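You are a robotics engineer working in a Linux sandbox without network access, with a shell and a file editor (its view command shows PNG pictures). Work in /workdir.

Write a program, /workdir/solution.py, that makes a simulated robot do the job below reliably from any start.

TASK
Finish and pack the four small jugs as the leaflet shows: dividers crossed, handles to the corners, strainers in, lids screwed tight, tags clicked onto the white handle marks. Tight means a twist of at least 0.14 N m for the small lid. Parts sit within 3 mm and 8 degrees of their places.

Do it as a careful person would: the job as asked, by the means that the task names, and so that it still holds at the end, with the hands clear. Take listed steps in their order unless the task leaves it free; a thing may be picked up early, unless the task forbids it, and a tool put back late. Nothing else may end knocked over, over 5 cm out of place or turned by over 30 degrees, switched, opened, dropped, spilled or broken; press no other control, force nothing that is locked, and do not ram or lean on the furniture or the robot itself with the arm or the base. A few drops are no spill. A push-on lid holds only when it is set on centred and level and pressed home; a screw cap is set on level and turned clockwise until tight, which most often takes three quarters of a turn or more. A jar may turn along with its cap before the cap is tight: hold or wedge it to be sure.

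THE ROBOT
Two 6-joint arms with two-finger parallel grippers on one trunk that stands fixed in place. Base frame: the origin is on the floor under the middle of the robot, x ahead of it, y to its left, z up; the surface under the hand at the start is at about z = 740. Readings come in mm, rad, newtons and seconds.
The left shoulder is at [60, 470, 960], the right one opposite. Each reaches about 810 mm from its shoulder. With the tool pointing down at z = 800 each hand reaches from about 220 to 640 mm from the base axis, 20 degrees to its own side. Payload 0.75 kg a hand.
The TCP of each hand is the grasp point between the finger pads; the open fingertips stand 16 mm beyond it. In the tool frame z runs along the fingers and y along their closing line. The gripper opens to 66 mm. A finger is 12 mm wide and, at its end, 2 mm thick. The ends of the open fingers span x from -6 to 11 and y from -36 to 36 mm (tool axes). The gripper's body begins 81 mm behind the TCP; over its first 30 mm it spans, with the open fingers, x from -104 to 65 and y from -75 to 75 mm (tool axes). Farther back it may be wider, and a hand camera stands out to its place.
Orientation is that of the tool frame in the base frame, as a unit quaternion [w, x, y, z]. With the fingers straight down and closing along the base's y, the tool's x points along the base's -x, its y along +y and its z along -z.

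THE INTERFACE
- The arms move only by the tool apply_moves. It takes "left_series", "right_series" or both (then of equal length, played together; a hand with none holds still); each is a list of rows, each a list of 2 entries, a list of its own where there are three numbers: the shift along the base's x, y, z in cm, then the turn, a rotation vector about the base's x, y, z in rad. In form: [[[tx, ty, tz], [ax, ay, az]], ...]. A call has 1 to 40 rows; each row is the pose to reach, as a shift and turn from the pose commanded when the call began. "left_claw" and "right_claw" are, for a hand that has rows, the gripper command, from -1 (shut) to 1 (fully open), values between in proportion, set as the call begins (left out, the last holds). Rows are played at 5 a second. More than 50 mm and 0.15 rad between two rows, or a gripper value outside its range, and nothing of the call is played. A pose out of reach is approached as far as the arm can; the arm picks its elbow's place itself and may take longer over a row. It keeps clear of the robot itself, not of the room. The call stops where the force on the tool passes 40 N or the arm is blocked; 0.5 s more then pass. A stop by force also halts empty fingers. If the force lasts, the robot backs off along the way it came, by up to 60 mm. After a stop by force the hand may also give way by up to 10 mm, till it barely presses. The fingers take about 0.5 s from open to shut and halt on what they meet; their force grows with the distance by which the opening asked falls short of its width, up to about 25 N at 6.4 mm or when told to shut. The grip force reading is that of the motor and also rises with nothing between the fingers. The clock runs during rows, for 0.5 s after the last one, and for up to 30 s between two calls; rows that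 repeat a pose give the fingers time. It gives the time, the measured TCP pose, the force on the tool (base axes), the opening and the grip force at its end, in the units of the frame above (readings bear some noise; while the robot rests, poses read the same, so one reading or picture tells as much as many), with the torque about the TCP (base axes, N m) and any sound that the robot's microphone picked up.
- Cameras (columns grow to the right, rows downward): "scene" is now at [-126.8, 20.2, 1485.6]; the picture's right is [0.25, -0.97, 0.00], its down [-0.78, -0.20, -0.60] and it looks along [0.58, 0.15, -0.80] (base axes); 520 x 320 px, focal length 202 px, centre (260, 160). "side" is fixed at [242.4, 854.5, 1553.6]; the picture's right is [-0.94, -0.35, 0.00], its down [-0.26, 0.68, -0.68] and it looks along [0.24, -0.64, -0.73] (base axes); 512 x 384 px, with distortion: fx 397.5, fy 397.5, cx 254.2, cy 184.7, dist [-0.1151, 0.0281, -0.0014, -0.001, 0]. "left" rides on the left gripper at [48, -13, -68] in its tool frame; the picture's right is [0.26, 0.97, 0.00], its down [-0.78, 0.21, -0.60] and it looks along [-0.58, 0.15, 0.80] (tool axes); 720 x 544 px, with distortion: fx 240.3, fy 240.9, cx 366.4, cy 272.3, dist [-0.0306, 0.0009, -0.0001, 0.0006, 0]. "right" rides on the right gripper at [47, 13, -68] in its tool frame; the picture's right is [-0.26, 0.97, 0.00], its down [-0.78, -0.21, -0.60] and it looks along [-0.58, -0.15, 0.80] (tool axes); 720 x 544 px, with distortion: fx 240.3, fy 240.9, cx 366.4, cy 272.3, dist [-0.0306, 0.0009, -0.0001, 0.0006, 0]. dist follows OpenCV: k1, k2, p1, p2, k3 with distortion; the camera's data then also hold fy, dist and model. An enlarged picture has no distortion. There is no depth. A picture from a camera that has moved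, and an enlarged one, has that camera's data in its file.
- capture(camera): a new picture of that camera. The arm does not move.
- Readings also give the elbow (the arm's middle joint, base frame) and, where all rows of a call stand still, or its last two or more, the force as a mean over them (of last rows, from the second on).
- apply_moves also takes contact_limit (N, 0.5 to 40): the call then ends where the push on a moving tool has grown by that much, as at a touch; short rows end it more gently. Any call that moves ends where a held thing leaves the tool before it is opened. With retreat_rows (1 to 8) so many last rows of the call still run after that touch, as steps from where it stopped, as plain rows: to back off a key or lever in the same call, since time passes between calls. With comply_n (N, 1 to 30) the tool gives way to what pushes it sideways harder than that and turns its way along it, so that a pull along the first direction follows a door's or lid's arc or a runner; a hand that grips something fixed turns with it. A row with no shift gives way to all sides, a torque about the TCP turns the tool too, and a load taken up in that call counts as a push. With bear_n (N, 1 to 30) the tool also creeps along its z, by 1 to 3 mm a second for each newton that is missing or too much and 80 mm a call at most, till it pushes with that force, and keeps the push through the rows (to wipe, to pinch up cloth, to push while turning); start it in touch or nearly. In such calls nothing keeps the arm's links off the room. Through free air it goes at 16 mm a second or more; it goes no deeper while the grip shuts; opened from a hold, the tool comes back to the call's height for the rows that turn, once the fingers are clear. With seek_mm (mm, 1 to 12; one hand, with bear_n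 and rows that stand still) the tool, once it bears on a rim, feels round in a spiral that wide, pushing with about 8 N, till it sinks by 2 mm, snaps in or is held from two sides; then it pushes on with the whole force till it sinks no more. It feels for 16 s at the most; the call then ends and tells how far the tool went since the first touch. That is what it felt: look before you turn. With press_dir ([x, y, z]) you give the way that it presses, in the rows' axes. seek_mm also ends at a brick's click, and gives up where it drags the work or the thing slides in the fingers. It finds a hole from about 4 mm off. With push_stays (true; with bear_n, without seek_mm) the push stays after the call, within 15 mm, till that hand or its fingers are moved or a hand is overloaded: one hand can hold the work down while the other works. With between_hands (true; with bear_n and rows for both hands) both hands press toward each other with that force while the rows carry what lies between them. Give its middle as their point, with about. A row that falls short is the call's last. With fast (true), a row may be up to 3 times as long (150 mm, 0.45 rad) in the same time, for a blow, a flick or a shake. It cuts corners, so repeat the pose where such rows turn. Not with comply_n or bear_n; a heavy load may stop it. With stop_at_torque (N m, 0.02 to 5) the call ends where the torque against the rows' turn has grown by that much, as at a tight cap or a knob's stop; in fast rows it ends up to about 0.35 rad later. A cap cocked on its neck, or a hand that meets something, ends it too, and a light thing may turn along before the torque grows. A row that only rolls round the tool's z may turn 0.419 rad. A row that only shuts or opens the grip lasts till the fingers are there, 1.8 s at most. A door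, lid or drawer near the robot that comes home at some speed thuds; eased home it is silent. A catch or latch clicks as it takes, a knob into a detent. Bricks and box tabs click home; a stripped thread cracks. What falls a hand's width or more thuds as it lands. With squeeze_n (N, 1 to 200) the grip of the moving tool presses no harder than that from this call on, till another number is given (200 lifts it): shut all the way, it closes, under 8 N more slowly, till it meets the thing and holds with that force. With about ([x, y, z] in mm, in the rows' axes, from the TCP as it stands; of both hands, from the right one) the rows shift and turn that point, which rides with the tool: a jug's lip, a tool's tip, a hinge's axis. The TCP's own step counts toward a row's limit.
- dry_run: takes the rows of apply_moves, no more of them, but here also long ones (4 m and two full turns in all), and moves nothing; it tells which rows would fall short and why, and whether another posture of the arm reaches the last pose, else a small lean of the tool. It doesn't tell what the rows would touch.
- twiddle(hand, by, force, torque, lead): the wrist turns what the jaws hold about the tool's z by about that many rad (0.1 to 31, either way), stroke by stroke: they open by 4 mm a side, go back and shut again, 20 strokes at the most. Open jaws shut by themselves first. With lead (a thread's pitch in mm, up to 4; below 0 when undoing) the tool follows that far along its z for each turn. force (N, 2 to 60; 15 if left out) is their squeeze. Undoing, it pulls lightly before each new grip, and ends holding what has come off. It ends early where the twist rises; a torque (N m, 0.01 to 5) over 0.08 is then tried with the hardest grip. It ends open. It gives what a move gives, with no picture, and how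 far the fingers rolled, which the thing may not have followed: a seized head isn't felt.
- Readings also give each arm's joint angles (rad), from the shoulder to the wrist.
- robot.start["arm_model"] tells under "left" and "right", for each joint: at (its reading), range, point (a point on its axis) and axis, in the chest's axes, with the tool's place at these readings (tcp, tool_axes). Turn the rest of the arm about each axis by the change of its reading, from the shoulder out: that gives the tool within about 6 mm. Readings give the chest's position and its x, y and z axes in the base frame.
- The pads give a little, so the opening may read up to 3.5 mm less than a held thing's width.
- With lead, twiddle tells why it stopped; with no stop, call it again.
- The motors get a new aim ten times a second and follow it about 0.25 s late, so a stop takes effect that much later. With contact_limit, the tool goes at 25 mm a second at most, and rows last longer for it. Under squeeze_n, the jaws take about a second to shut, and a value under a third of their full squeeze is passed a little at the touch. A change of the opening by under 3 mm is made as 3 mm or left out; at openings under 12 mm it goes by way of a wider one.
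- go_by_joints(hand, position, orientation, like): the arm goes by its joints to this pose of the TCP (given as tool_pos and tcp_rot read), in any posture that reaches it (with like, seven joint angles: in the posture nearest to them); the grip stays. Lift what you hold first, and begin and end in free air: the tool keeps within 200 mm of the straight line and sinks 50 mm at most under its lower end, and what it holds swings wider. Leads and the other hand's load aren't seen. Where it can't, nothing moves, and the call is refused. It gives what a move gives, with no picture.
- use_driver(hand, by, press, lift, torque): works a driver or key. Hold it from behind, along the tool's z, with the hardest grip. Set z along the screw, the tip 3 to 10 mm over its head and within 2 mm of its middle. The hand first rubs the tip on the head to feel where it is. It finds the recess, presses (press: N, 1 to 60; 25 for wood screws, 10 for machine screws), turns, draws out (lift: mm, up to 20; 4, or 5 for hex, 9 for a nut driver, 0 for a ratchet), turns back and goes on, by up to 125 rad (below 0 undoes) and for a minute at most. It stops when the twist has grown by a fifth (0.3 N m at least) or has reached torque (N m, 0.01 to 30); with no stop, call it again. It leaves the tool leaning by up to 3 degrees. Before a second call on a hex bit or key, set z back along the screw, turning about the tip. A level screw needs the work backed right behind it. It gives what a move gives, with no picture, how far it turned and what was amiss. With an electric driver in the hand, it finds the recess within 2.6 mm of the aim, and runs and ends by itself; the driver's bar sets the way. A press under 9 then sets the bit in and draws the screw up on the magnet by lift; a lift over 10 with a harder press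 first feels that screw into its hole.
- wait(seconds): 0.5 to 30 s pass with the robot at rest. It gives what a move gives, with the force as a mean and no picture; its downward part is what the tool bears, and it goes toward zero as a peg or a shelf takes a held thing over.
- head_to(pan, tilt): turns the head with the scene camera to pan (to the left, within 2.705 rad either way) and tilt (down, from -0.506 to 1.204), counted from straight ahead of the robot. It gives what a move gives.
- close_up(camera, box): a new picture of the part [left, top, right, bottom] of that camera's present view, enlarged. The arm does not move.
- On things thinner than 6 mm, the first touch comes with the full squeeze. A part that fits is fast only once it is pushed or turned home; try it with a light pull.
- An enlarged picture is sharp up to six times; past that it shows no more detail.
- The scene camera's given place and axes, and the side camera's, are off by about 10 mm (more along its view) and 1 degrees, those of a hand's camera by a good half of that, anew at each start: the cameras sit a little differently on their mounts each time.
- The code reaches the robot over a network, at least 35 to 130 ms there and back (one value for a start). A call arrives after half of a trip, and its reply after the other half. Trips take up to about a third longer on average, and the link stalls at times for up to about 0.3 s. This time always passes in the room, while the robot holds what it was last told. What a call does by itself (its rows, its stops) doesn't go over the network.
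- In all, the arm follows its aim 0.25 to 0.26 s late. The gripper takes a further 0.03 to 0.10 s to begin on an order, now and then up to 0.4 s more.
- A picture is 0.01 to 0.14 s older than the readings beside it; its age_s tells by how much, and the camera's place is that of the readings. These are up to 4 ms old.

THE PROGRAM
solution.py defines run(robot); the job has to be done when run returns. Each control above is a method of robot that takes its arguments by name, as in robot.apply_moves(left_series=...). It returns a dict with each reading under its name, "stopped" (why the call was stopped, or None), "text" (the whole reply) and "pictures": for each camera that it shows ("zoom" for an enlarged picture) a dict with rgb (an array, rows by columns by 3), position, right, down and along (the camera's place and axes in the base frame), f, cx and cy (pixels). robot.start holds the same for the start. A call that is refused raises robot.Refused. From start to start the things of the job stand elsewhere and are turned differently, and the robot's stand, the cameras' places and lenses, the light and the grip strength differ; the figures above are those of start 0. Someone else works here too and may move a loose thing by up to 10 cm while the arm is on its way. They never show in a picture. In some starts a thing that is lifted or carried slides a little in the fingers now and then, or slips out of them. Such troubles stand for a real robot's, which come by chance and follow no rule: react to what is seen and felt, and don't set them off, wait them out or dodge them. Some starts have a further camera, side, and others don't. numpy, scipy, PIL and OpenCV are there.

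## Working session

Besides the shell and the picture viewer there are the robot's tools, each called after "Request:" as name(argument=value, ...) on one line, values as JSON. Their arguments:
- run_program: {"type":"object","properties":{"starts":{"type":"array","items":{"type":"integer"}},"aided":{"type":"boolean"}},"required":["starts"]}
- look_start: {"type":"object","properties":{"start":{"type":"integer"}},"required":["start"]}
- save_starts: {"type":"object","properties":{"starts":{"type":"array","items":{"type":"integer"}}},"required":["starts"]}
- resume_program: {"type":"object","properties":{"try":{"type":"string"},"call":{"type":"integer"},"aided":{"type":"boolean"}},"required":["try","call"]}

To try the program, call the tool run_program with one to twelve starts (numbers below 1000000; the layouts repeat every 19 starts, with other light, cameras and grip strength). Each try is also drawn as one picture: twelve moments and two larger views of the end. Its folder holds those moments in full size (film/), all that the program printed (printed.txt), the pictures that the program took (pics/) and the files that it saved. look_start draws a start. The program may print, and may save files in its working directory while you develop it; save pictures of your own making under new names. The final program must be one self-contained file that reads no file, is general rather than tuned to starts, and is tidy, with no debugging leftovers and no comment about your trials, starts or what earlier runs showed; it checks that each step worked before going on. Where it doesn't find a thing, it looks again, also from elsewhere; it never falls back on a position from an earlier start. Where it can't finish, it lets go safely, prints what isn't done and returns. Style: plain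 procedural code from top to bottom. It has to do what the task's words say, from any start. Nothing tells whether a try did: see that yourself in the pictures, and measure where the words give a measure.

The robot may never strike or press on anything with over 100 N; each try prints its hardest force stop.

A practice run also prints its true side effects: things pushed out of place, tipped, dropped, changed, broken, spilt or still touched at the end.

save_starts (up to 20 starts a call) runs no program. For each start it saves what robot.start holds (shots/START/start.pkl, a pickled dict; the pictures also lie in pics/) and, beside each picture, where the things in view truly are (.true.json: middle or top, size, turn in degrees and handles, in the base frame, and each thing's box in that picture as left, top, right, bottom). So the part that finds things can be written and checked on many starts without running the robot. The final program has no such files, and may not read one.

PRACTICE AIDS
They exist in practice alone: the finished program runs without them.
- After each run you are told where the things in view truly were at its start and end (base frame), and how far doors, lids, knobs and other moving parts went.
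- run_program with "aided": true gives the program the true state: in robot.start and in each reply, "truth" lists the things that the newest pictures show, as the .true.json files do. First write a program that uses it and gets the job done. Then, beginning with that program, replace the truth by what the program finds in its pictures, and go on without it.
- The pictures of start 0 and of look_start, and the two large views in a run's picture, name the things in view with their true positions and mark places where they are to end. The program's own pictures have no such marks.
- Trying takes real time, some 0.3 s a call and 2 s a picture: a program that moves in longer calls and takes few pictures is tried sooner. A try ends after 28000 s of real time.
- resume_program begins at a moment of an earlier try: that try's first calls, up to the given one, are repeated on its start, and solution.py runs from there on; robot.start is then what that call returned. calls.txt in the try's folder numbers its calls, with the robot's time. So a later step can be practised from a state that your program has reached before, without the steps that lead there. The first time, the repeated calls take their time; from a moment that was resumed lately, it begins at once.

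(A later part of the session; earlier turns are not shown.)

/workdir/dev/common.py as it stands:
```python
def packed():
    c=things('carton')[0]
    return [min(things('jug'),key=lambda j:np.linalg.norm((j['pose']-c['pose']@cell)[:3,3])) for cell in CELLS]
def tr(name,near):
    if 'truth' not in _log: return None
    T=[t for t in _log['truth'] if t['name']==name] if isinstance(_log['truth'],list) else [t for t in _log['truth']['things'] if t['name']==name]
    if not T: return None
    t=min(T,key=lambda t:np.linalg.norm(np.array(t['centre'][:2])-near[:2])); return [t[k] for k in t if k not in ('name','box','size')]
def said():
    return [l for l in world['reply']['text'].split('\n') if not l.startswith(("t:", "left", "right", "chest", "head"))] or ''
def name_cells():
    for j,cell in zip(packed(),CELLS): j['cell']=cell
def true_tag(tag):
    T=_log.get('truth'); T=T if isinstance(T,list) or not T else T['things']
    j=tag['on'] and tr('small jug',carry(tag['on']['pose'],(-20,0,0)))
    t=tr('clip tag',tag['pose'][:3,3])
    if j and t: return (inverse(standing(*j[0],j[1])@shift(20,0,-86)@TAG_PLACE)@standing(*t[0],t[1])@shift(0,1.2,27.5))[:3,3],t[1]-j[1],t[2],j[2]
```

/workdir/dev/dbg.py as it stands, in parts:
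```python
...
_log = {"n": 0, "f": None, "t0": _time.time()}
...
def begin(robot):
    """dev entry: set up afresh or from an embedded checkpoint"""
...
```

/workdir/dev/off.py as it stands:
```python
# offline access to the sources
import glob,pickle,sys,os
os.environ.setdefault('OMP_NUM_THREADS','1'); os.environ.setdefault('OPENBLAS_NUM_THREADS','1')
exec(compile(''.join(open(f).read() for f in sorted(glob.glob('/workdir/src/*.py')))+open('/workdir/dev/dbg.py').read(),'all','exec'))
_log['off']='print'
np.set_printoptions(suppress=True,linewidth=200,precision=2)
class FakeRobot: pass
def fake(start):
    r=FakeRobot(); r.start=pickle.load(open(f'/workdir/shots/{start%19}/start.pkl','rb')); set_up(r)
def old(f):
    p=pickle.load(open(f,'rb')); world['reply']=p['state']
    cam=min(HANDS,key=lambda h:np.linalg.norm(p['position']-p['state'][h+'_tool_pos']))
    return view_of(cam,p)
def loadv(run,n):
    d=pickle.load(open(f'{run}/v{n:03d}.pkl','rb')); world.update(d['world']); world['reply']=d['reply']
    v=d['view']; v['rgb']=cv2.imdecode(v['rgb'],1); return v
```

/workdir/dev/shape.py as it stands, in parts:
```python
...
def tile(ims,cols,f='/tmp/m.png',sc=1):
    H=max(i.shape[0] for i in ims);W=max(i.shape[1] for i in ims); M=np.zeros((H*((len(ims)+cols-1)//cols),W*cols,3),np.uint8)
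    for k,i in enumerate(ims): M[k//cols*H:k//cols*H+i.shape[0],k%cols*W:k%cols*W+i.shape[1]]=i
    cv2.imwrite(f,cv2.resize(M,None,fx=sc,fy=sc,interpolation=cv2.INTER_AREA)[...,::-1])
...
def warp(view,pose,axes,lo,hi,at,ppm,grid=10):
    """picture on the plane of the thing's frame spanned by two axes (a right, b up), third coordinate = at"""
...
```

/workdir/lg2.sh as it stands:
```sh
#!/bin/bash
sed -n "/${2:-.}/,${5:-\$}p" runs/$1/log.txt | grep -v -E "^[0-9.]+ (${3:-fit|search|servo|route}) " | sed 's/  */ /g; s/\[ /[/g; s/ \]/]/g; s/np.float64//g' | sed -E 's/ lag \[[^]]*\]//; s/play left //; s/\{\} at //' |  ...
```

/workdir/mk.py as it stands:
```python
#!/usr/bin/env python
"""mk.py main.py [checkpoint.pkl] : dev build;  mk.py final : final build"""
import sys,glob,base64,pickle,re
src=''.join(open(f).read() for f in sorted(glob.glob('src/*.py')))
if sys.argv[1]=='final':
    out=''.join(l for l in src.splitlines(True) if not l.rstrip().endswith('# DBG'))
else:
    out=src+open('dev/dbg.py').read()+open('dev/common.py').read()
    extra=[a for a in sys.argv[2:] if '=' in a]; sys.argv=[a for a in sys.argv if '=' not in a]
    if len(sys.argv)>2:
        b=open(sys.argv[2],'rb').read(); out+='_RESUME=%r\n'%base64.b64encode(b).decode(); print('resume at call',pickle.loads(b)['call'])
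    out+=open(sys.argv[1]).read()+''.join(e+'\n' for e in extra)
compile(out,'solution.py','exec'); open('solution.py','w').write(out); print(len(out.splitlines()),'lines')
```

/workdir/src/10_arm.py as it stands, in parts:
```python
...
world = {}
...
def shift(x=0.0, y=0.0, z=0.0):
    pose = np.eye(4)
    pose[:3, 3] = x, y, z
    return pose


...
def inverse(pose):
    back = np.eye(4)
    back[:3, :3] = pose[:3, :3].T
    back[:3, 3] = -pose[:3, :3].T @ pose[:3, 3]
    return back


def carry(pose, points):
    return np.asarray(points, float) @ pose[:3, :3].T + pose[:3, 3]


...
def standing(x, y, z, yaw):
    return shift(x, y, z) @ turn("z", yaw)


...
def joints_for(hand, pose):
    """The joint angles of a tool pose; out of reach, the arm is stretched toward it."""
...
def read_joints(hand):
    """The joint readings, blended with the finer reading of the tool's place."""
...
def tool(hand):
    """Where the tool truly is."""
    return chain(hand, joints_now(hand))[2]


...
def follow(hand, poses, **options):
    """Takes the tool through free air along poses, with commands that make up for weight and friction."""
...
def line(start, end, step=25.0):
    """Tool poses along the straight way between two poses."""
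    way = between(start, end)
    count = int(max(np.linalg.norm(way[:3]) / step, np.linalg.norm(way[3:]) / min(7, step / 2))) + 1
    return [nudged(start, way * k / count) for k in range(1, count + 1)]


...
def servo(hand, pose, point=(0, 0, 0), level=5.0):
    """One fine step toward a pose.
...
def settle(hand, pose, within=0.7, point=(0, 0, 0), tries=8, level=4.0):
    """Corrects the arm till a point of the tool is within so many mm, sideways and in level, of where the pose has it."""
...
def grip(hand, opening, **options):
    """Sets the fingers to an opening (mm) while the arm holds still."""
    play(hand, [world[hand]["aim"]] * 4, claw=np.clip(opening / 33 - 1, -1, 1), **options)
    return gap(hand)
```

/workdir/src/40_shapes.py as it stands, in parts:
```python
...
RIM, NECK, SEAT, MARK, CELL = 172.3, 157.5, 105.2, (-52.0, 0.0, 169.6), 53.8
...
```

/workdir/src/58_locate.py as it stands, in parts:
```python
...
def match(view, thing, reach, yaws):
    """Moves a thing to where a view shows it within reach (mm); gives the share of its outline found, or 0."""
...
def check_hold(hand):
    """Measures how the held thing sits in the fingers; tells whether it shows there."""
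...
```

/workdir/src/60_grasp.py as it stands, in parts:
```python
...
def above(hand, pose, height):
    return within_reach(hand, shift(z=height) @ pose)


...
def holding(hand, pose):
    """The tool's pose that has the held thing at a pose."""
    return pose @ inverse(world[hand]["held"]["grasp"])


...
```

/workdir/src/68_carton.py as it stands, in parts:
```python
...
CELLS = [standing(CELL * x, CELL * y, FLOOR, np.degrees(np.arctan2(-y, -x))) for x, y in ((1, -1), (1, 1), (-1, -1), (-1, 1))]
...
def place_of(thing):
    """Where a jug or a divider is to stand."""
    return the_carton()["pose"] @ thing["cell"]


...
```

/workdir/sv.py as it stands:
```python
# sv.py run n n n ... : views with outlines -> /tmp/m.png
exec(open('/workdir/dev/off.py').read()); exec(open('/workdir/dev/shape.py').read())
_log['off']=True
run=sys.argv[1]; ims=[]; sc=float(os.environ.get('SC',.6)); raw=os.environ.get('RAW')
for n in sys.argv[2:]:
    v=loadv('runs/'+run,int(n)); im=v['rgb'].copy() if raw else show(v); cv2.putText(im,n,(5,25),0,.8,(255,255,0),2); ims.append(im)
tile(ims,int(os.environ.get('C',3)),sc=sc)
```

View /tmp/m.png

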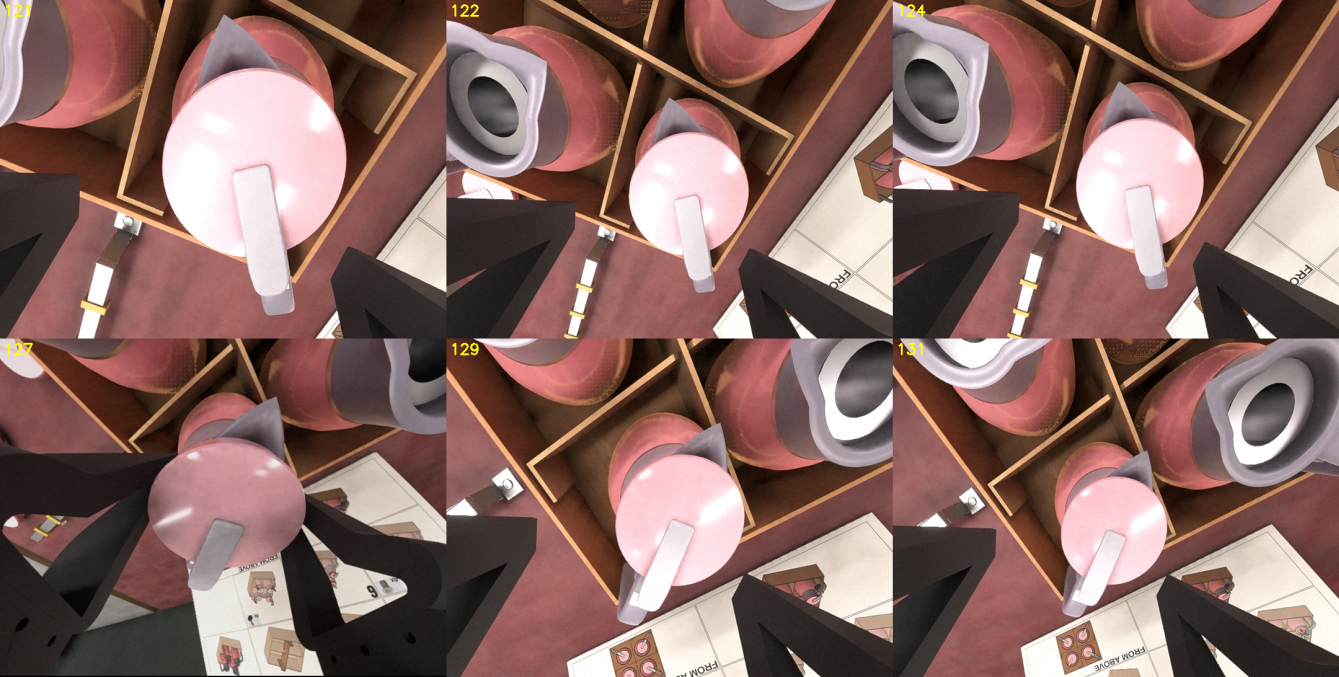

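```bash
cd /workdir && awk '$1>=759 && $1<=799.2' runs/050_start1/log.txt | grep -E "^[0-9.]+ (play|servo|AT|LEFT)" | sed 's/  */ /g; s/\[ /[/g; s/ \]/]/g; s/play left //; s/{} at //' | cut -c1-190
```

```text
759.1 4 [522.86 165.97 955.73] lag [0.06 0.99 -7.13 -0.05 1.71 0.13] F [8.7, -6.2, 2.5] M [0.14, 0.16, -0.03] gap 65.90 0.00 
760.9 3 [523.97 165.44 942.66] lag [-1.38 0.12 -8.65 -0.23 1.64 0.02] F [10.7, -6.8, 3.3] M [0.06, 0.21, -0.02] gap 65.90 0.00 
760.9 servo miss [0.49 -0.06 1.59 0.05 0.09 0.08] asked [0.03 0.05 2.1 0.02 -2.35 -1.] got [0.01 -0.27 3. 0.03 -3.03 -0.95] way [0.69 -1. 1. 0.31 -1. -1.]
762.0 3 [524.37 165.11 934.31] lag [-1.5 -0.15 -6.94 -0.16 1.51 -0.07] F [10.0, -5.7, 2.9] M [0.07, 0.24, 0.0] gap 65.90 0.10 
762.0 servo miss [0.09 0.28 -1.65 0.1 0.25 0.07] asked [0.03 0. 1.91 -0. -1.94 -0.05] got [-0.02 -0.11 1.8 0.05 -1.85 -0.03] way [1. -0.89 1. -0.19 -1. -1.]
763.1 3 [524.31 165.23 925.32] lag [-1.47 -0.31 -6.03 -0.28 1.37 -0.06] F [8.3, -4.9, 2.4] M [0.1, 0.16, -0.01] gap 65.90 0.00 
763.1 servo miss [0.15 0.16 -1.02 0.18 0.31 0.04] asked [0.05 0. 1.91 -0.06 -1.86 -0.02] got [0.02 -0.15 1.99 -0.04 -1.94 -0.01] way [1. -1. 1. -0.63 -1. -1.]
764.3 3 [524.34 165.2 916.75] lag [-1.66 -0.46 -4.74 -0.33 1.18 -0.07] F [7.0, -3.7, 2.3] M [0.1, 0.2, 0.0] gap 65.90 0.10 
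764.3 servo miss [0.12 0.19 -1.42 0.26 0.46 0.05] asked [0.03 0. 1.91 -0.02 -1.95 -0.] got [-0. -0.09 1.81 0.01 -1.89 -0.] way [1. -0.91 1. -0.96 -1. -0.96]
765.9 5 [523.05 166.06 897.6] lag [-2.1 -0.44 1.17 -0.46 0.9 -0.11] F [-3.3, 0.4, 0.7] M [0.0, 0.03, 0.01] gap 65.90 0.00 
765.9 servo miss [1.41 -0.68 6.65 -0.53 -0.73 0.1] asked [0.03 0.82 0.88 -0.03 -1.16 -0.] got [-0. 1.47 0.94 0.01 -0.98 0.05] way [1. 1. 1. -1. -1. -1.]
765.9 AT jug [-1.41 0.68 -6.65 0.53 0.73 -0.1]
768.2 9 [526.37 164.54 959.65] lag [-1.46 -0.28 -5.86 -0.44 1.31 -0.34] F [-9.0, 6.6, -3.3] M [-0.05, -0.22, -0.03] gap 65.90 0.00 
769.6 4 [525.11 166.62 947.6] lag [-0.18 0.84 -0.12 -0.54 0.8 -0.13] F [1.4, -0.3, 1.9] M [0.03, 0.1, -0.03] gap 65.90 0.10 
769.6 servo miss [-0.65 -1.24 -3.35 -0.27 -0.13 -0.08] asked [-0.09 0. 2.92 0.15 -2.04 -0.05] got [-0. -0.31 2.89 0.31 -1.85 -0.03] way [-1. -1. 1. 1. -1. -1.]
770.5 2 [524.69 166.2 942.17] lag [0.18 1.67 -1. -0.29 0.97 -0.04] F [4.1, -2.9, 2.6] M [0.19, 0.15, -0.03] gap 65.90 0.00 
770.5 servo miss [-0.03 -0.44 0.98 -0.12 -0.2 -0.11] asked [-0.06 -0.31 1.42 -0.11 -1.29 -0.] got [-0.02 -0.1 1.22 -0.12 -1.07 -0.08] way [-1. -1. 1. -0.3 -1. 0.61]
771.7 3 [524.1 165.26 932.41] lag [-0.07 1.42 -0.7 -0.08 1.21 0.12] F [5.2, -3.7, 3.0] M [0.16, 0.15, 0.0] gap 65.90 0.10 
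771.7 servo miss [0.36 0.12 -0.24 -0.18 -0.23 -0.06] asked [-0.07 -0.42 2.69 -0.04 -2.58 0.06] got [-0.11 -0.14 2.13 -0.01 -2.01 -0.04] way [-0.55 -1. 1. -0.67 -1. 1.]
772.8 3 [523.33 165.65 915.3] lag [-1.61 1.01 -7.73 0.1 1.43 0.12] F [9.0, -5.6, 1.7] M [0.14, 0.16, -0.07] gap 65.90 0.10 
772.8 servo miss [1.13 -0.26 7.11 -0.12 -0.26 -0.07] asked [0.04 -0.26 2.4 -0.03 -2.43 0.1] got [0.01 -0.22 3.68 -0.07 -3.47 0.01] way [0.7 -1. 1. -0.28 -1. 1.]
774.0 3 [523.84 164.85 907.44] lag [-2.24 0.26 -4.57 -0.13 1.57 -0.29] F [7.0, -4.6, 1.9] M [0.15, 0.18, -0.01] gap 65.90 0.00 
774.0 servo miss [0.62 0.54 -3.19 0.18 0.1 0.39] asked [0.03 0. 2.11 0.04 -2.58 0.1] got [-0.02 -0.09 1.67 -0.06 -2.04 0.44] way [1. -0.91 1. 1. -1. 1.]
775.1 3 [523.57 165.04 898.02] lag [-2.13 -0.7 1.59 -0.68 0.86 -0.32] F [-1.3, 0.4, 1.9] M [-0.03, -0.02, -0.01] gap 65.90 0.00 
775.1 servo miss [0.89 0.34 6.22 -0.15 -0.45 -0.03] asked [0.05 0.33 -0. 0.1 -0.15 -0.34] got [0.01 0.81 0.3 -0.02 -0.47 -0.4] way [1. 1. 1. 1. -1. -1.]
775.1 AT jug [-0.89 -0.34 -6.22 0.15 0.45 0.03]
777.5 9 [525.77 164.28 960.76] lag [-2.26 -0.86 -1.37 -0.48 1.18 -0.23] F [-12.1, 9.0, -3.0] M [-0.11, -0.13, 0.01] gap 65.90 0.00 
778.6 3 [523.73 165.93 938.74] lag [-2.09 -0.84 -12.17 0.1 2.2 0.01] F [13.0, -9.9, 1.7] M [0.05, 0.17, 0.0] gap 65.90 0.00 
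778.6 servo miss [0.74 -0.55 5.5 -0.41 -0.58 -0.2] asked [0. -0.96 4.95 0.05 -3.76 0.22] got [0. -0.47 5.11 0.07 -3.69 0.02] way [0.97 -1. 1. 0.8 -1. 1.]
779.8 3 [524.54 165.9 925.71] lag [-1.91 0.06 -15.02 0.56 2.35 -0.21] F [4.6, -3.3, -0.9] M [0.01, -0.1, 0.01] gap 65.90 0.10 
779.8 servo miss [-0.08 -0.51 3.03 -0.31 -0.2 0.3] asked [0. -0.63 3.09 -0.02 -3.16 0.2] got [-0. -0.3 3.05 0.13 -3.12 0.5] way [1. -1. 1. 1. -1. 1.]
781.0 3 [523.78 165.04 917.06] lag [-2.33 0.3 -13.64 0.42 2.36 -0.35] F [12.5, -7.1, 0.0] M [0.17, 0.13, -0.04] gap 65.90 0.10 
781.0 servo miss [0.68 0.34 -1.35 0.22 -0.11 0.06] asked [0. -0.25 2.37 -0.15 -2.46 -0.3] got [0.03 -0.42 2.43 -0.4 -2.38 -0.21] way [0.72 -1. 1. -1. -1. -1.]
782.1 3 [523.71 165.84 903.25] lag [-3.53 0.06 -14.76 0.16 2.33 -0.23] F [13.7, -9.1, 0.2] M [0.06, 0.19, -0.01] gap 65.90 0.00 
782.1 servo miss [0.75 -0.46 1. 0.37 0.35 -0.12] asked [-0. 0. 2.44 0.24 -2.72 -0.09] got [0.02 -0.37 3.34 0.12 -3.43 -0.15] way [0.48 -1. 1. 1. -1. -1.]
782.1 AT jug [-0.75 0.46 -1. -0.37 -0.35 0.12]
783.7 4 {'squeeze_n': 200, 'left_claw': np.float64(-1.0)} at [524.05 166.68 903.42] lag [-3.43 1.06 -14.66 0.22 2.18 -0.23] F [13.9, -7.5, 0.1] M [0.19, 0.12, -0.01] gap 59.40 33.00 
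785.2 5 [524.2 167.1 913.] lag [-4.6 1.27 -20.87 0.67 2.98 -0.37] F [-0.1, 0.9, -7.4] M [-0.15, -0.12, -0.02] gap 59.40 32.90 
788.0 3 [524.26 162.02 917.3] lag [-2.05 2.62 -4.63 -0.41 1.22 0.17] F [-12.5, 7.8, -3.5] M [-0.15, -0.16, -0.03] gap 59.40 32.60 
788.0 servo miss [-3.27 -0.48 -3.23 0.28 0.6 -0.45] asked [-0.68 1.14 -2.32 0.11 1.59 -5.17] got [-0.51 0.58 -1.89 0.21 1.07 -5.46] way [-1. 1. -1. 1. 1. -1.]
789.0 2 [523.9 160.65 911.09] lag [-1.71 3.8 -3.37 -0.24 1.25 0.4] F [-7.5, 4.9, -1.6] M [0.13, 0.16, 0.03] gap 59.40 33.50 
789.0 servo miss [-0.61 -0.27 -1.2 0.05 0.05 -0.18] asked [-0.17 0.86 -0.18 -0.09 -0.09 0.24] got [-0.1 0.81 -0.33 -0.1 0.03 0.13] way [-1. 1. -1. -0.23 -1. 1.]
789.9 2 [523.64 160.71 909.] lag [-1.56 4.48 -3.97 -0.11 1.32 0.56] F [-9.1, 6.1, -3.8] M [0.01, 0.08, 0.02] gap 59.40 32.80 
789.9 servo miss [0.11 -0.78 0.66 -0.11 -0.09 -0.14] asked [-0.06 0.14 0. 0. -0.03 0.09] got [-0.03 0.21 0. 0.04 0.02 -0.01] way [-1. 1. -1. -0.67 -1. 1.]
790.9 2 [523.82 160.59 909.09] lag [-1.31 4.89 -3.97 -0. 1.19 0.6] F [-10.8, 7.8, -3.7] M [-0.07, -0.04, 0.0] gap 59.40 33.20 
790.9 servo miss [-0.57 -0.71 -0.05 -0.13 0.06 -0.07] asked [-0.04 0. 0. -0.03 -0.04 0.1] got [-0.04 0.02 -0.05 0.12 -0.02 0.02] way [-1. 0.98 -0.86 -1. -1. 1.]
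791.8 2 [524.31 160.85 908.91] lag [-0.7 5.51 -4.06 -0.18 1.37 0.64] F [-12.9, 9.2, -5.4] M [0.03, -0.22, 0.05] gap 59.40 33.50 
791.8 servo miss [-0.39 -0.39 0.16 0.1 -0.16 -0.] asked [-0. 0. 0. -0.11 -0. 0.09] got [0.15 0.14 -0.23 -0.28 0.13 0.25] way [1. 1. -1. -1. 1. 1.]
792.8 2 [523.94 160.52 908.8] lag [-0.14 6.53 -4.18 -0.12 1.51 0.89] F [-12.4, 9.6, -4.5] M [-0.14, -0.13, 0.07] gap 59.40 33.20 
792.8 servo miss [-0.08 -0.61 0.2 -0.14 -0.08 -0.2] asked [-0.12 0. 0. 0.09 0. -0.09] got [-0.1 0.05 -0.07 0.15 0.1 -0.28] way [-0.57 0.95 -0.8 1. 0. -1.]
793.8 2 [523.92 160.46 908.8] lag [0.22 7.4 -4.16 0.06 1.47 1.1] F [-5.7, 4.9, -1.3] M [0.14, 0.16, 0.05] gap 59.40 33.00 
793.8 servo miss [-0.17 -0.49 0.17 -0.08 -0.09 -0.14] asked [-0.05 0. 0. -0.02 -0.03 0.1] got [-0.01 0. -0. -0. -0. -0.] way [-1. 0.95 -0.79 -0.58 -0.66 1.]
793.8 LEFT [0.24 0.74 4.75 0.12 0.12 0.21]
796.1 4 {'left_claw': np.float64(1.0)} at [523.96 160.57 908.72] lag [0.22 7.5 -4.26 0.06 1.47 1.1] F [-1.7, 1.5, -1.1] M [-0.14, -0.07, 0.02] gap 65.90 0.00 
799.1 12 [516.14 159.91 996.25] lag [0.17 1.48 -1.39 -0.36 1. 0.02] F [-12.1, 8.0, -4.5] M [-0.15, -0.14, -0.06] gap 65.90 0.10 
```

```bash
cd /workdir && cat dev/v2cp.py; python dev/v2cp.py 050_start1 127; python - <<'E'
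import pickle,numpy as np
s=pickle.load(open('shots/1/start.pkl','rb'))
for k,v in s['arm_model']['left'].items(): print(k, np.round(v,3).tolist() if k in('range','at') else '')
for n in (125,126,127,128):
    d=pickle.load(open('runs/050_start1/v%03d.pkl'%n,'rb')); print(n,np.degrees(d['reply']['left_joint angles']).round(1), np.degrees(d['world']['left']['zero']).round(1), np.degrees(d['world']['left']['bias']).round(2))
    if n==127: print(d['reply']['text'][:900])
E
sed -n 1,3p runs/050_start1/calls.txt; cat dev/t_slip.py
```

```text
"""v2cp.py RUN view : checkpoint from a saved view -> /tmp/cp.pkl"""
import pickle,sys,glob
run,n=sys.argv[1],int(sys.argv[2])
d=pickle.load(open('runs/%s/v%03d.pkl'%(run,n),'rb'))
calls=[int(l.split()[0]) for l in open('runs/%s/calls.txt'%run) if 'close_up' in l or 'capture' in l]
last=max(int(f[-7:-4]) for f in glob.glob('runs/%s/v[0-9]*.pkl'%run))
call=calls[len(calls)-1-(last-n)]
pickle.dump({'world':d['world'],'call':call,'n':n,'reply':d['reply']},open('/tmp/cp.pkl','wb')); print(call)
526
at [0.892, 0.219, 0.0, 1.469, -0.0, 1.469, 0.889]
range [[-3.054, 3.054], [-1.815, 1.222], [0.0, 0.0], [0.035, 3.107], [-3.054, 3.054], [-1.833, 2.199], [-3.054, 3.054]]
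point 
axis 
slides 
tcp 
tool_axes 
125 [ 32.4  46.4   0.   31.6   0.  104.  -20.9] [-0.8  0.  -0.4  0.1 -2.  -0.6] [ 0.38  0.55 -2.16 -1.01  1.15  0.29]
126 [ 32.5  45.4   0.   39.6   0.1  97.5 -17.6] [-0.8  0.  -0.4  0.1 -2.  -0.6] [ 0.39  0.55 -1.12 -1.01  1.    0.25]
127 [ 32.4  44.9   0.   48.8  -0.2  88.5 -16.6] [-0.8  0.  -0.4  0.1 -2.  -0.6] [ 0.28 -0.55 -0.27 -1.04  0.56  0.62]
t: 785.2
left_tool_pos: [521.2, 177.7, 911.5]
left_tcp_rot: [-0.018, 0.415, 0.91, 0.004]
left_ft_force: [-0.1, 0.9, -7.4]
left_moment: [-0.15, -0.12, -0.02]
left_finger_gap: 59.4
left_gripper_force: 32.9
left_joint angles: [0.565, 0.784, 0.0, 0.852, -0.003, 1.545, -0.29]
left_elbow: [274.0, 333.9, 1129.8]
right_tool_pos: [251.8, -429.6, 1016.8]
right_tcp_rot: [0.009, -0.029, 0.999, 0.032]
right_ft_force: [-0.4, -0.5, -0.3]
right_moment: [0.01, 0.01, 0.0]
right_finger_gap: 56.1
right_gripper_force: 0.2
right_joint angles: [0.143, -0.555, 0.0, 2.227, 0.063, 1.445, 0.079]
right_elbow: [-46.9, -484.9, 1245.9]
left joints allow a turn about the tool's z of: [2.618, -3.316]
chest position: [-0.1, -0.1, 960.1]
chest axes: [[1.0, 0.0, 0.0], [0.0, 1.0, 0.0], [0.0, 0.0, 1.0]]
head pan, tilt: [0.288, 0.841]
128 [ 33.6  47.6   0.   27.8  -0.3 107.  -11.8] [-0.8  0.  -0.4  0.1 -2.  -0.6] [ 0.53  0.33 -2.02 -0.82  1.19  0.22]
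1 3.6 s apply_moves
2 7.0 s apply_moves
3 10.9 s apply_moves
def run(robot):
    d=begin(robot); jug=world['left']['held']
    try:
        for k in range(12):
            if k<2: world['reply']=world['robot'].wait(seconds=2)
            else: go('left',shift(z=12)@tool('left'),4)
            ok=check_hold('left')
            print(k,int(tool('left')[2,3]),gap('left'),world['reply']['left_gripper_force'],ok,np.round(inverse(jug['grasp'])[:3,3],1),round(tilt_of(jug['pose']),1),said())
    except Trouble as t:
        print(t,tool('left')[2,3]); look('left'); look('scene')
        world['reply']=world['robot'].wait(seconds=2); print(said()); look('left')
```

```bash
cd /workdir && cat > dev/t_stand.py <<'E'
_play=play
def play(hand,aims,**o):
    r=_play(hand,aims,**o); t=world['reply']['text']
    ex=[l for l in t.split('\n') if not l.startswith(('t:','left_','right_','chest','head','left joints allow'))]
    world['robot'].capture(camera='left')
    T=_log['truth']; T=T if isinstance(T,list) else T['things']
    j=min((t for t in T if t['name']=='small jug'),key=lambda t:np.hypot(t['centre'][0]-530,t['centre'][1]-158))
    print(len(aims),np.round(tool(hand)[:3,3],1),'dj',np.round(np.degrees(read_joints(hand)-joints_for(hand,world[hand]['aim'])),2),'aimj',np.round(np.degrees(joints_for(hand,world[hand]['aim'])),1),j['centre'],j['yaw'],j['tilt'],ex)
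    return r
def run(robot):
    d=begin(robot); jug=world['left']['held']; jug['cell']=min(CELLS,key=lambda c:np.abs(c-jug['cell']).sum())
    check_hold('left')
    foot = jug["grasp"][:3, 3]
    servo("left", holding("left", place_of(jug) @ shift(1, 0, 10)), foot)
    settle("left", holding("left", place_of(jug) @ shift(z=5)), 0.8, foot, 10, 3.5)
    world['left']['held']=None
    grip('left',66)
    for p in line(tool('left'),above('left',tool('left'),85),20): follow('left',[p])
E
python mk.py dev/t_stand.py /tmp/cp.pkl
```

```text
resume at call 526
2271 lines
```

Request:
resume_program(try="050_start1", call=526, aided=true)

```text
start 1: the program ran to its end; ended at 804 s after 35 calls; force stops 0; side effects: none; picture: runs/051_start1/film.png
truly, at the start (base frame, mm): display carton middle [470.0, 215.0, 790.0], turned -89.0 degrees; card divider middle [519.0, -61.0, 785.0], turned -88.0 degrees; card divider middle [606.0, -98.0, 785.0], turned -85.0 degrees; small jug middle [379.0, 427.0, 826.0], turned 9.0 degrees; tea strainer middle [402.0, 40.0, 767.0], turned -102.0 degrees; small jug middle [357.0, 587.0, 826.0], turned 2.0 degrees; tea strainer middle [404.0, -43.0, 767.0], turned -83.0 degrees; small jug middle [560.0, 432.0, 826.0], turned -8.0 degrees; tea strainer middle [400.0, -129.0, 767.0], turned -85.0 degrees; small jug middle [536.0, 600.0, 826.0], turned -38.0 degrees; tea strainer middle [407.0, -199.0, 767.0], turned -100.0 degrees; small lid middle [311.0, 36.0, 756.0], turned 38.0 degrees; clip tag middle [460.0, -14.0, 780.0], turned -90.0 degrees; small lid middle [311.0, -52.0, 756.0], turned 32.0 degrees; clip tag middle [460.0, -68.0, 780.0], turned -90.0 degrees; small lid middle [312.0, -141.0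, 756.0], turned 43.0 degrees
truly, at the end (base frame, mm): display carton middle [462.0, 222.0, 790.0], turned -90.0 degrees; card divider middle [462.0, 222.0, 789.0], turned -90.0 degrees; card divider middle [462.0, 222.0, 789.0], turned 0.0 degrees; small jug middle [394.0, 290.0, 830.0], turned -45.0 degrees; small jug middle [394.0, 154.0, 830.0], turned 45.0 degrees; tea strainer middle [513.0, 277.0, 876.0], turned -158.0 degrees; small jug middle [529.0, 291.0, 830.0], turned -134.0 degrees; tea strainer middle [409.0, 169.0, 876.0], turned -130.0 degrees; small jug middle [527.0, 158.0, 830.0], turned 131.0 degrees; tea strainer middle [408.0, 276.0, 876.0], turned -87.0 degrees; small lid middle [311.0, 36.0, 756.0], turned 38.0 degrees; clip tag middle [460.0, -14.0, 780.0], turned -90.0 degrees; small lid middle [518.0, 168.0, 920.0], turned 131.0 degrees; clip tag middle [460.0, -68.0, 780.0], turned -90.0 degrees; small lid middle [312.0, -141.0, 756.0], turned 43.0 degrees; clip tag middle [460.0, -122.0, 780.0], turned -90.0 degrees
3 [524.1 161.7 916.9] dj [ 0.48  0.2   0.58 -1.08  0.25  0.86] aimj [-33.4  45.4  46.2   1.3  89.4  11.2] [531.0, 155.0, 843.0] 131.0 0 []
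2 [524.7 161.4 913.1] dj [ 0.59  0.02  0.58 -0.98  0.3   0.68] aimj [-33.5  45.9  46.2   1.3  89.   11.1] [532.0, 154.0, 839.0] 131.0 0 []
2 [524.5 161.  910.7] dj [ 0.69 -0.13  0.61 -0.9   0.21  0.38] aimj [-33.7  46.3  46.2   1.2  89.   11.3] [532.0, 154.0, 837.0] 131.0 0 []
2 [524.4 161.1 910. ] dj [ 0.78 -0.26  0.77 -0.83 -0.02  0.14] aimj [-33.7  46.4  46.2   1.1  89.1  11.5] [532.0, 154.0, 836.0] 131.0 0 []
2 [523.1 160.8 906.7] dj [ 0.73  0.27  0.3  -0.65  0.4   0.02] aimj [-33.8  46.5  46.2   1.   89.3  11.7] [529.0, 155.0, 833.0] 131.0 1 []
2 [523.1 160.8 906.6] dj [ 0.73  0.27  0.3  -0.51  0.77 -0.11] aimj [-33.8  46.5  46.2   0.9  88.9  11.8] [529.0, 155.0, 832.0] 131.0 1 []
2 [524.7 160.2 906.3] dj [ 0.8   0.28  0.35 -0.45  0.49 -0.14] aimj [-33.8  46.5  46.2   0.8  88.7  11.9] [531.0, 155.0, 832.0] 131.0 2 []
2 [524.7 160.2 906.1] dj [ 0.89  0.29  0.35 -0.49  0.24 -0.25] aimj [-33.9  46.5  46.2   0.7  88.9  12. ] [531.0, 155.0, 832.0] 131.0 2 []
2 [523.  160.2 906.2] dj [ 0.87  0.34  0.25 -0.5   0.65 -0.  ] aimj [-33.9  46.5  46.2   0.7  89.   12.1] [528.0, 155.0, 832.0] 130.0 3 []
2 [524.1 160.1 905.3] dj [ 0.94  0.26  0.58 -0.58  0.39  0.27] aimj [-33.9  46.5  46.2   0.7  88.7  11.9] [529.0, 155.0, 831.0] 130.0 3 []
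2 [524.2 159.9 905.4] dj [ 0.99  0.29  0.49 -0.65  0.42  0.22] aimj [-34.   46.5  46.2   0.8  88.7  11.7] [529.0, 155.0, 831.0] 131.0 3 []
4 [524.2 160.  905.5] dj [ 0.99  0.3   0.46 -0.62  0.48  0.22] aimj [-34.   46.5  46.2   0.8  88.7  11.7] [527.0, 157.0, 830.0] 131.0 0 []
2 [522.3 155.5 932.1] dj [ 0.56  1.66  0.44 -0.81  0.32  0.66] aimj [-34.   43.9  43.6   0.8  91.6  11.7] [527.0, 157.0, 830.0] 131.0 0 []
2 [520.1 159.6 936.8] dj [ 0.3   1.1   1.14 -0.84 -0.36  0.41] aimj [-33.6  44.4  41.9   1.   94.3  11.3] [527.0, 158.0, 830.0] 131.0 0 []
2 [519.1 160.3 957.1] dj [ 0.05  1.75  0.33 -0.89  0.21  0.15] aimj [-33.3  44.1  38.3   1.   98.1  11.5] [527.0, 158.0, 830.0] 131.0 0 []
2 [519.7 163.8 974.6] dj [ 0.14  2.17 -0.68 -0.98  0.84  0.11] aimj [-33.1  43.9  35.4   1.  101.   11.8] [527.0, 158.0, 830.0] 131.0 0 []
2 [518.  165.3 987.4] dj [ 0.3   0.55 -0.07 -1.03  0.44  0.1 ] aimj [-33.2  46.   31.6   1.1 104.4  11.9] [527.0, 158.0, 830.0] 131.0 0 []
```

```bash
cd /workdir && cat > dev/lidrel.py <<'E'
import pickle,glob,numpy as np,re,sys
for run in sys.argv[1:]:
    L=open(run+'/log.txt').read().split('\n'); last=None; out=[]
    for l in L:
        m=re.match(r'[\d.]+ view (\d+)',l)
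        if m: last=int(m.group(1))
        if ' RESULT ' in l and ' jug [' in l and 'TRUE' not in l:
            d=pickle.load(open(run+'/v%03d.pkl'%last,'rb')); T=d['reply'].get('truth') or []; T=T if isinstance(T,list) else T['things']
            p=d['view']['tools']['left'][:3,3]
            lids=[t for t in T if t['name']=='small lid' and t['centre'][2]>900]
            if not lids: continue
            lid=min(lids,key=lambda t:np.hypot(*(t['centre'][:2]-p[:2])))
            jug=min((t for t in T if t['name']=='small jug'),key=lambda t:np.hypot(*(np.array(t['centre'][:2])-lid['centre'][:2])))
            nums=re.findall(r'-?\d+\.\d*',l.split('RESULT')[1])
            out.append('v%d true %d seen %s d(%s %s) z%d'%(last,(lid['yaw']-jug['yaw']+180)%360-180,nums[5],nums[0],nums[1],lid['centre'][2]))
    print(run,' | '.join(out))
E
python dev/lidrel.py runs/047_start[036] runs/050_start{1,2,4,9,15,16} runs/049_start* 2>&1 | cut -c1-260; SC=0.62 python sv.py 050_start1 122 124 127 131 136 134
```

```text
runs/047_start0 v126 true 1 seen -1.03 d(-0.2 0.5) z920 | v147 true 0 seen 0.13 d(-0.36 0.72) z920 | v171 true 0 seen -1.33 d(-0.55 0.6) z920
runs/047_start3 
runs/047_start6 v127 true 2 seen 1.39 d(-0.46 0.53) z920 | v152 true 0 seen -0.4 d(-0.43 0.15) z920 | v171 true 0 seen -1.21 d(-0.39 -0.09) z920 | v195 true -1 seen 1.08 d(-0.39 0.06) z920
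runs/050_start1 v122 true 0 seen -4.49 d(1.6 5.12) z920 | v171 true 0 seen 0.22 d(-0.04 0.04) z920 | v201 true 1 seen -6.85 d(0.12 -0.16) z920
runs/050_start2 v131 true 0 seen -3.49 d(1.06 4.02) z920 | v160 true 0 seen 0.3 d(0.38 0.18) z920 | v179 true 1 seen 0.69 d(0.35 0.29) z920 | v193 true 1 seen 0.37 d(0.36 0.59) z920
runs/050_start4 v133 true 0 seen -0.16 d(-0.61 0.87) z920 | v148 true 0 seen -0.15 d(-0.34 -0.12) z920 | v167 true 0 seen -1.01 d(-0.58 -0.27) z920 | v188 true -1 seen 0.52 d(-0.33 -0.08) z920
runs/050_start9 v126 true -1 seen -41.2 d(-1.49 -0.58) z920
runs/050_start15 v133 true 0 seen 0.13 d(0.04 -0.2) z920 | v154 true 1 seen 0.35 d(-0.28 1.03) z920 | v173 true 0 seen -0.81 d(-0.3 0.96) z920 | v197 true 1 seen 0.49 d(-0.28 0.16) z920
runs/050_start16 v149 true -4 seen -1.61 d(-0.08 0.8) z920 | v199 true -3 seen -3.13 d(0.13 0.62) z920 | v213 true 2 seen 2.41 d(0.11 0.13) z920 | v234 true 1 seen 0.33 d(-0.03 0.24) z920
runs/049_start1 
runs/049_start14 
runs/049_start15 
runs/049_start16 
runs/049_start17 
runs/049_start18 
runs/049_start2 
runs/049_start3 
runs/049_start4 
runs/049_start7 
runs/049_start8 
runs/049_start9 
```

View /tmp/m.png

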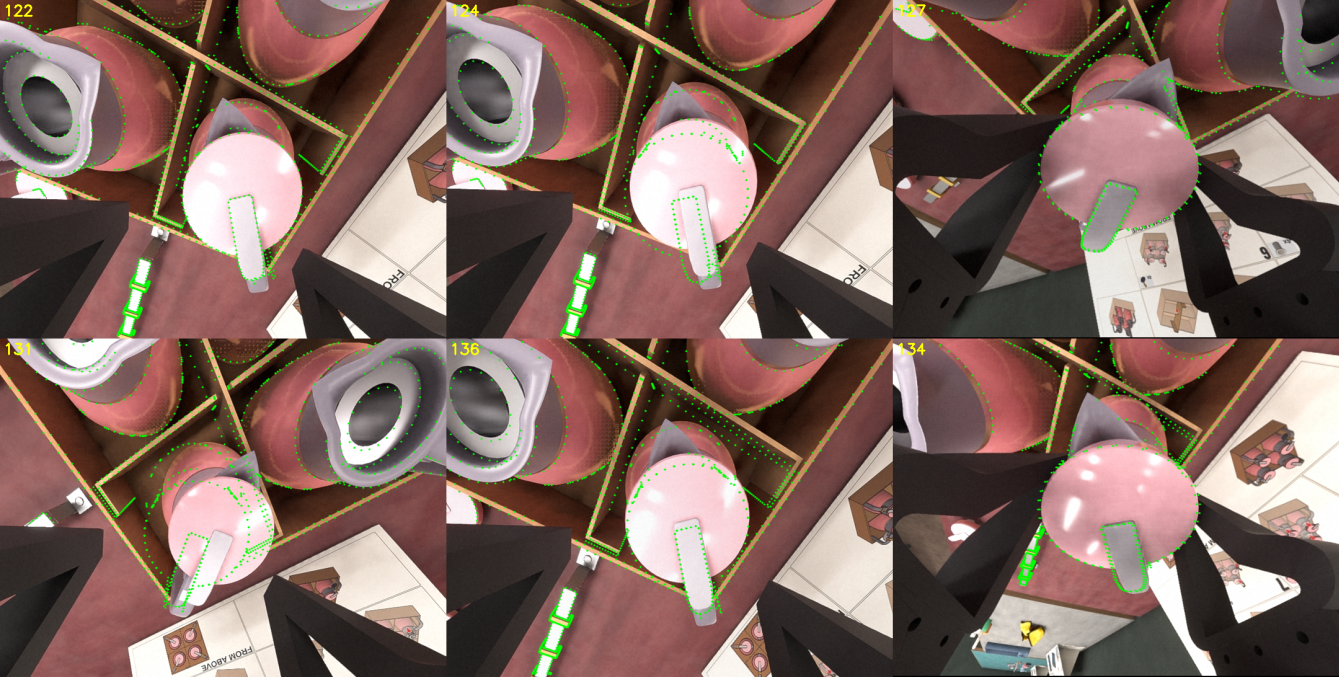

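```bash
cd /workdir && cat dev/shape.py | head -40; grep -n -B3 "OFF jug" runs/050_start4/log.txt | grep -E "view|OFF|match jug" | cut -c1-140 | head -20
```

```text
from scipy.optimize import least_squares
def overlay(view,rowsets,f=None,scale=1,reach=None):
    im=cv2.resize(view['rgb'],None,fx=scale,fy=scale,interpolation=cv2.INTER_CUBIC)
    for rows in rowsets:
        if len(rows)==0: continue
        for p in project(view,rows[:,:3]):
            if np.isfinite(p).all(): cv2.circle(im,tuple(int(v) for v in ((p+0.5)*scale-0.5)*16),16,(0,255,0),-1,cv2.LINE_AA,4)
    if f: cv2.imwrite(f,im[...,::-1])
    return im
def show(view,things=None,f=None,scale=1):
    return overlay(view,[moved(pose_in(view,t),drawn(view,t,pose_in(view,t))) for t in (things or world['things'])],f,scale)
def tile(ims,cols,f='/tmp/m.png',sc=1):
    H=max(i.shape[0] for i in ims);W=max(i.shape[1] for i in ims); M=np.zeros((H*((len(ims)+cols-1)//cols),W*cols,3),np.uint8)
    for k,i in enumerate(ims): M[k//cols*H:k//cols*H+i.shape[0],k%cols*W:k%cols*W+i.shape[1]]=i
    cv2.imwrite(f,cv2.resize(M,None,fx=sc,fy=sc,interpolation=cv2.INTER_AREA)[...,::-1])
def shapefit(items,x0,sd,reaches):
    """items: list of (view, fn(x)->rows in base frame with constant count, visible fn(rows))"""
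    x=np.array(x0,float); sd=np.array(sd,float)
    for reach in reaches:
        A=np.diag(sd**-2); b=-(x-x0)/sd**2; tot=[]
        for view,fn,vis,idx in items:
            rows=fn(x); ok=vis(rows,x); r=rows[ok]
            if len(r)<3: continue
            px,ac,off,sure=nearest_edges(view,r,reach); J=np.zeros((len(r),len(x)))
            for k in idx:
                d=x.copy(); d[k]+=sd[k]*1e-3; J[:,k]=((project(view,fn(d)[ok][:,:3])-px)*ac).sum(1)/(sd[k]*1e-3)
            w=sure/(1+(off/(0.5*reach))**2)**2; A+=J.T*w@J; b+=J.T@(w*off); tot+=list(off[sure>0.2])
        x+=np.linalg.solve(A,b)
    print('n',len(tot),'mad px',1.48*np.median(np.abs(tot))); return x,np.sqrt(np.diag(np.linalg.inv(A)))
def warp(view,pose,axes,lo,hi,at,ppm,grid=10):
    """picture on the plane of the thing's frame spanned by two axes (a right, b up), third coordinate = at"""
    a,b=axes; c=3-a-b; W=int((hi[0]-lo[0])*ppm); H=int((hi[1]-lo[1])*ppm)
    P=np.zeros((H,W,3)); P[...,a]=lo[0]+np.arange(W)/ppm; P[...,b]=(hi[1]-np.arange(H)/ppm)[:,None]; P[...,c]=at
    im=cv2.remap(view['rgb'],np.nan_to_num(project(view,carry(pose,P)),nan=-9).astype(np.float32),None,cv2.INTER_CUBIC); im=(255*(im/255.)**.7).astype(np.uint8); o=im.copy()
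    for x in np.arange(np.ceil(lo[0]/grid)*grid,hi[0],grid): cv2.line(o,(int((x-lo[0])*ppm),0),(int((x-lo[0])*ppm),H),(0,255,0))
    for y in np.arange(np.ceil(lo[1]/grid)*grid,hi[1],grid): cv2.line(o,(0,int((hi[1]-y)*ppm)),(W,int((hi[1]-y)*ppm)),(0,255,0))
    im=cv2.addWeighted(im,.7,o,.3,0)
    for x in np.arange(np.ceil(lo[0]/grid)*grid,hi[0],grid): cv2.putText(im,'%d'%x,(int((x-lo[0])*ppm)-8,H-3),0,.35,(255,255,0))
    for y in np.arange(np.ceil(lo[1]/grid)*grid,hi[1],grid): cv2.putText(im,'%d'%y,(0,int((hi[1]-y)*ppm)+4),0,.35,(255,255,0))
    return im
479-354.2 match jug [522.55 172.93 746.46] 134.14 0.11 by [ 0.1   1.26  0.37 -0.06 -0.1   0.08] found 0.85 0.85
480:354.2 OFF jug [ 0.74 -0.87  0.37] -0.26
560-395.4 match jug [523.07 280.76 746.08] -135.71 0.12 by [-0.48  0.19  0.28  0.03 -0.12 -0.15] found 0.85 0.85
561:395.4 OFF jug [ 0.17 -1.22  0.28] -0.11
649-443.4 match jug [415.66 173.81 746.25] 44.48 0.08 by [ 0.02  0.24 -0.1  -0.07 -0.05  0.15] found 0.88 0.88
650:443.4 OFF jug [ 0.53 -0.25 -0.1 ] 0.14
739-491.5 match jug [415.85 281.06 746.17] -45.14 0.04 by [-0.13  0.28 -0.29  0.03 -0.02  0.51] found 0.82 0.83
740:491.5 OFF jug [-0.19 -0.36 -0.29] 0.49
1300-811.0 match jug [523.6  178.38 746.6 ] 123.40 0.14 by [ 0.2   0.67 -2.97  0.   -0.14  0.51] found 0.71 0.71
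1301:811.0 OFF jug [ 3.69 -5.33  0.59] -10.90
1383-839.8 match jug [522.05 171.89 746.25] 132.29 0.11 by [-0.22  0.34  0.28 -0.03 -0.11 -1.96] found 0.71 0.70
1384:839.8 OFF jug [0.31 0.1  0.28] -1.99
1549-935.7 match jug [520.5  281.62 746.07] -140.79 0.09 by [-0.42 -0.22  0.09  0.02 -0.09  0.03] found 0.76 0.77
1550:935.7 OFF jug [ 1.22 -4.05  0.06] -5.10
1606-963.3 match jug [524.87 279.17 746.25] -135.35 0.12 by [ 0.77  0.34  0.31 -0.09 -0.08  0.31] found 0.74 0.71
1607:963.3 OFF jug [-0.68  0.89  0.31] 0.36
1821-1085.6 match jug [416.84 176.18 746.29] 40.80 0.13 by [-0.25 -0.2  -0.73  0.05 -0.12  0.16] found 0.75 0.76
1822:1085.6 OFF jug [ 3.25  0.8  -0.41] -3.36
1904-1113.6 match jug [414.3  173.55 746.45] 43.77 0.18 by [-0.13  0.52 -0.23  0.07 -0.17 -0.5 ] found 0.71 0.71
1905:1113.6 OFF jug [-0.43  0.77 -0.23] -0.43
```

```bash
cd /workdir && cat > dev/jugviews.py <<'E'
import re
def jugviews(run):
    """(view number, matched position, yaw, lidded) of each look at a standing jug"""
    out=[]; last=None; step=0
    for l in open(run+'/log.txt'):
        m=re.match(r'[\d.]+ view (\d+)',l)
        if m: last=int(m.group(1))
        m=re.match(r'[\d.]+ STEP (\d+)',l)
        if m: step=int(m.group(1))
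        m=re.match(r'[\d.]+ match jug \[(.*?)\] (\S+) .* found (\S+)',l)
        if m: out.append((last,np.array(m.group(1).split(),float),float(m.group(2)),float(m.group(3)),step))
    return out
E
cat > /tmp/a.py <<'E'
exec(open('/workdir/dev/off.py').read()); exec(open('/workdir/dev/shape.py').read()); exec(open('/workdir/dev/jugviews.py').read())
_log['off']=True
ims=[]
for run in ('runs/050_start4','runs/050_start15'):
    J=jugviews(run)
    pick=[j for j in J if 9<=j[4]<=12 and j[3]>0.8][:2]+[j for j in J if j[4]>=17 and j[3]>0.7][::9][:2]
    for n,p,yaw,f,step in pick:
        v=loadv(run,n); pose=standing(*p,yaw); print(n,step,carry(inverse(pose),v['pose'][:3,3]))
        ims.append(warp(v,pose,(0,1),(0,-35),(56,35),RIM,6,5))
tile(ims,4)
E
python /tmp/a.py
```

```text
97 9 [ 10.81  52.84 309.06]
98 9 [  9.14  55.38 291.79]
219 18 [-33.05  17.65 309.03]
96 9 [-45.13  12.63 312.33]
97 9 [-45.4   12.36 300.05]
203 17 [-133.12  -20.71  292.17]
258 21 [ 45.87  11.89 311.18]
```

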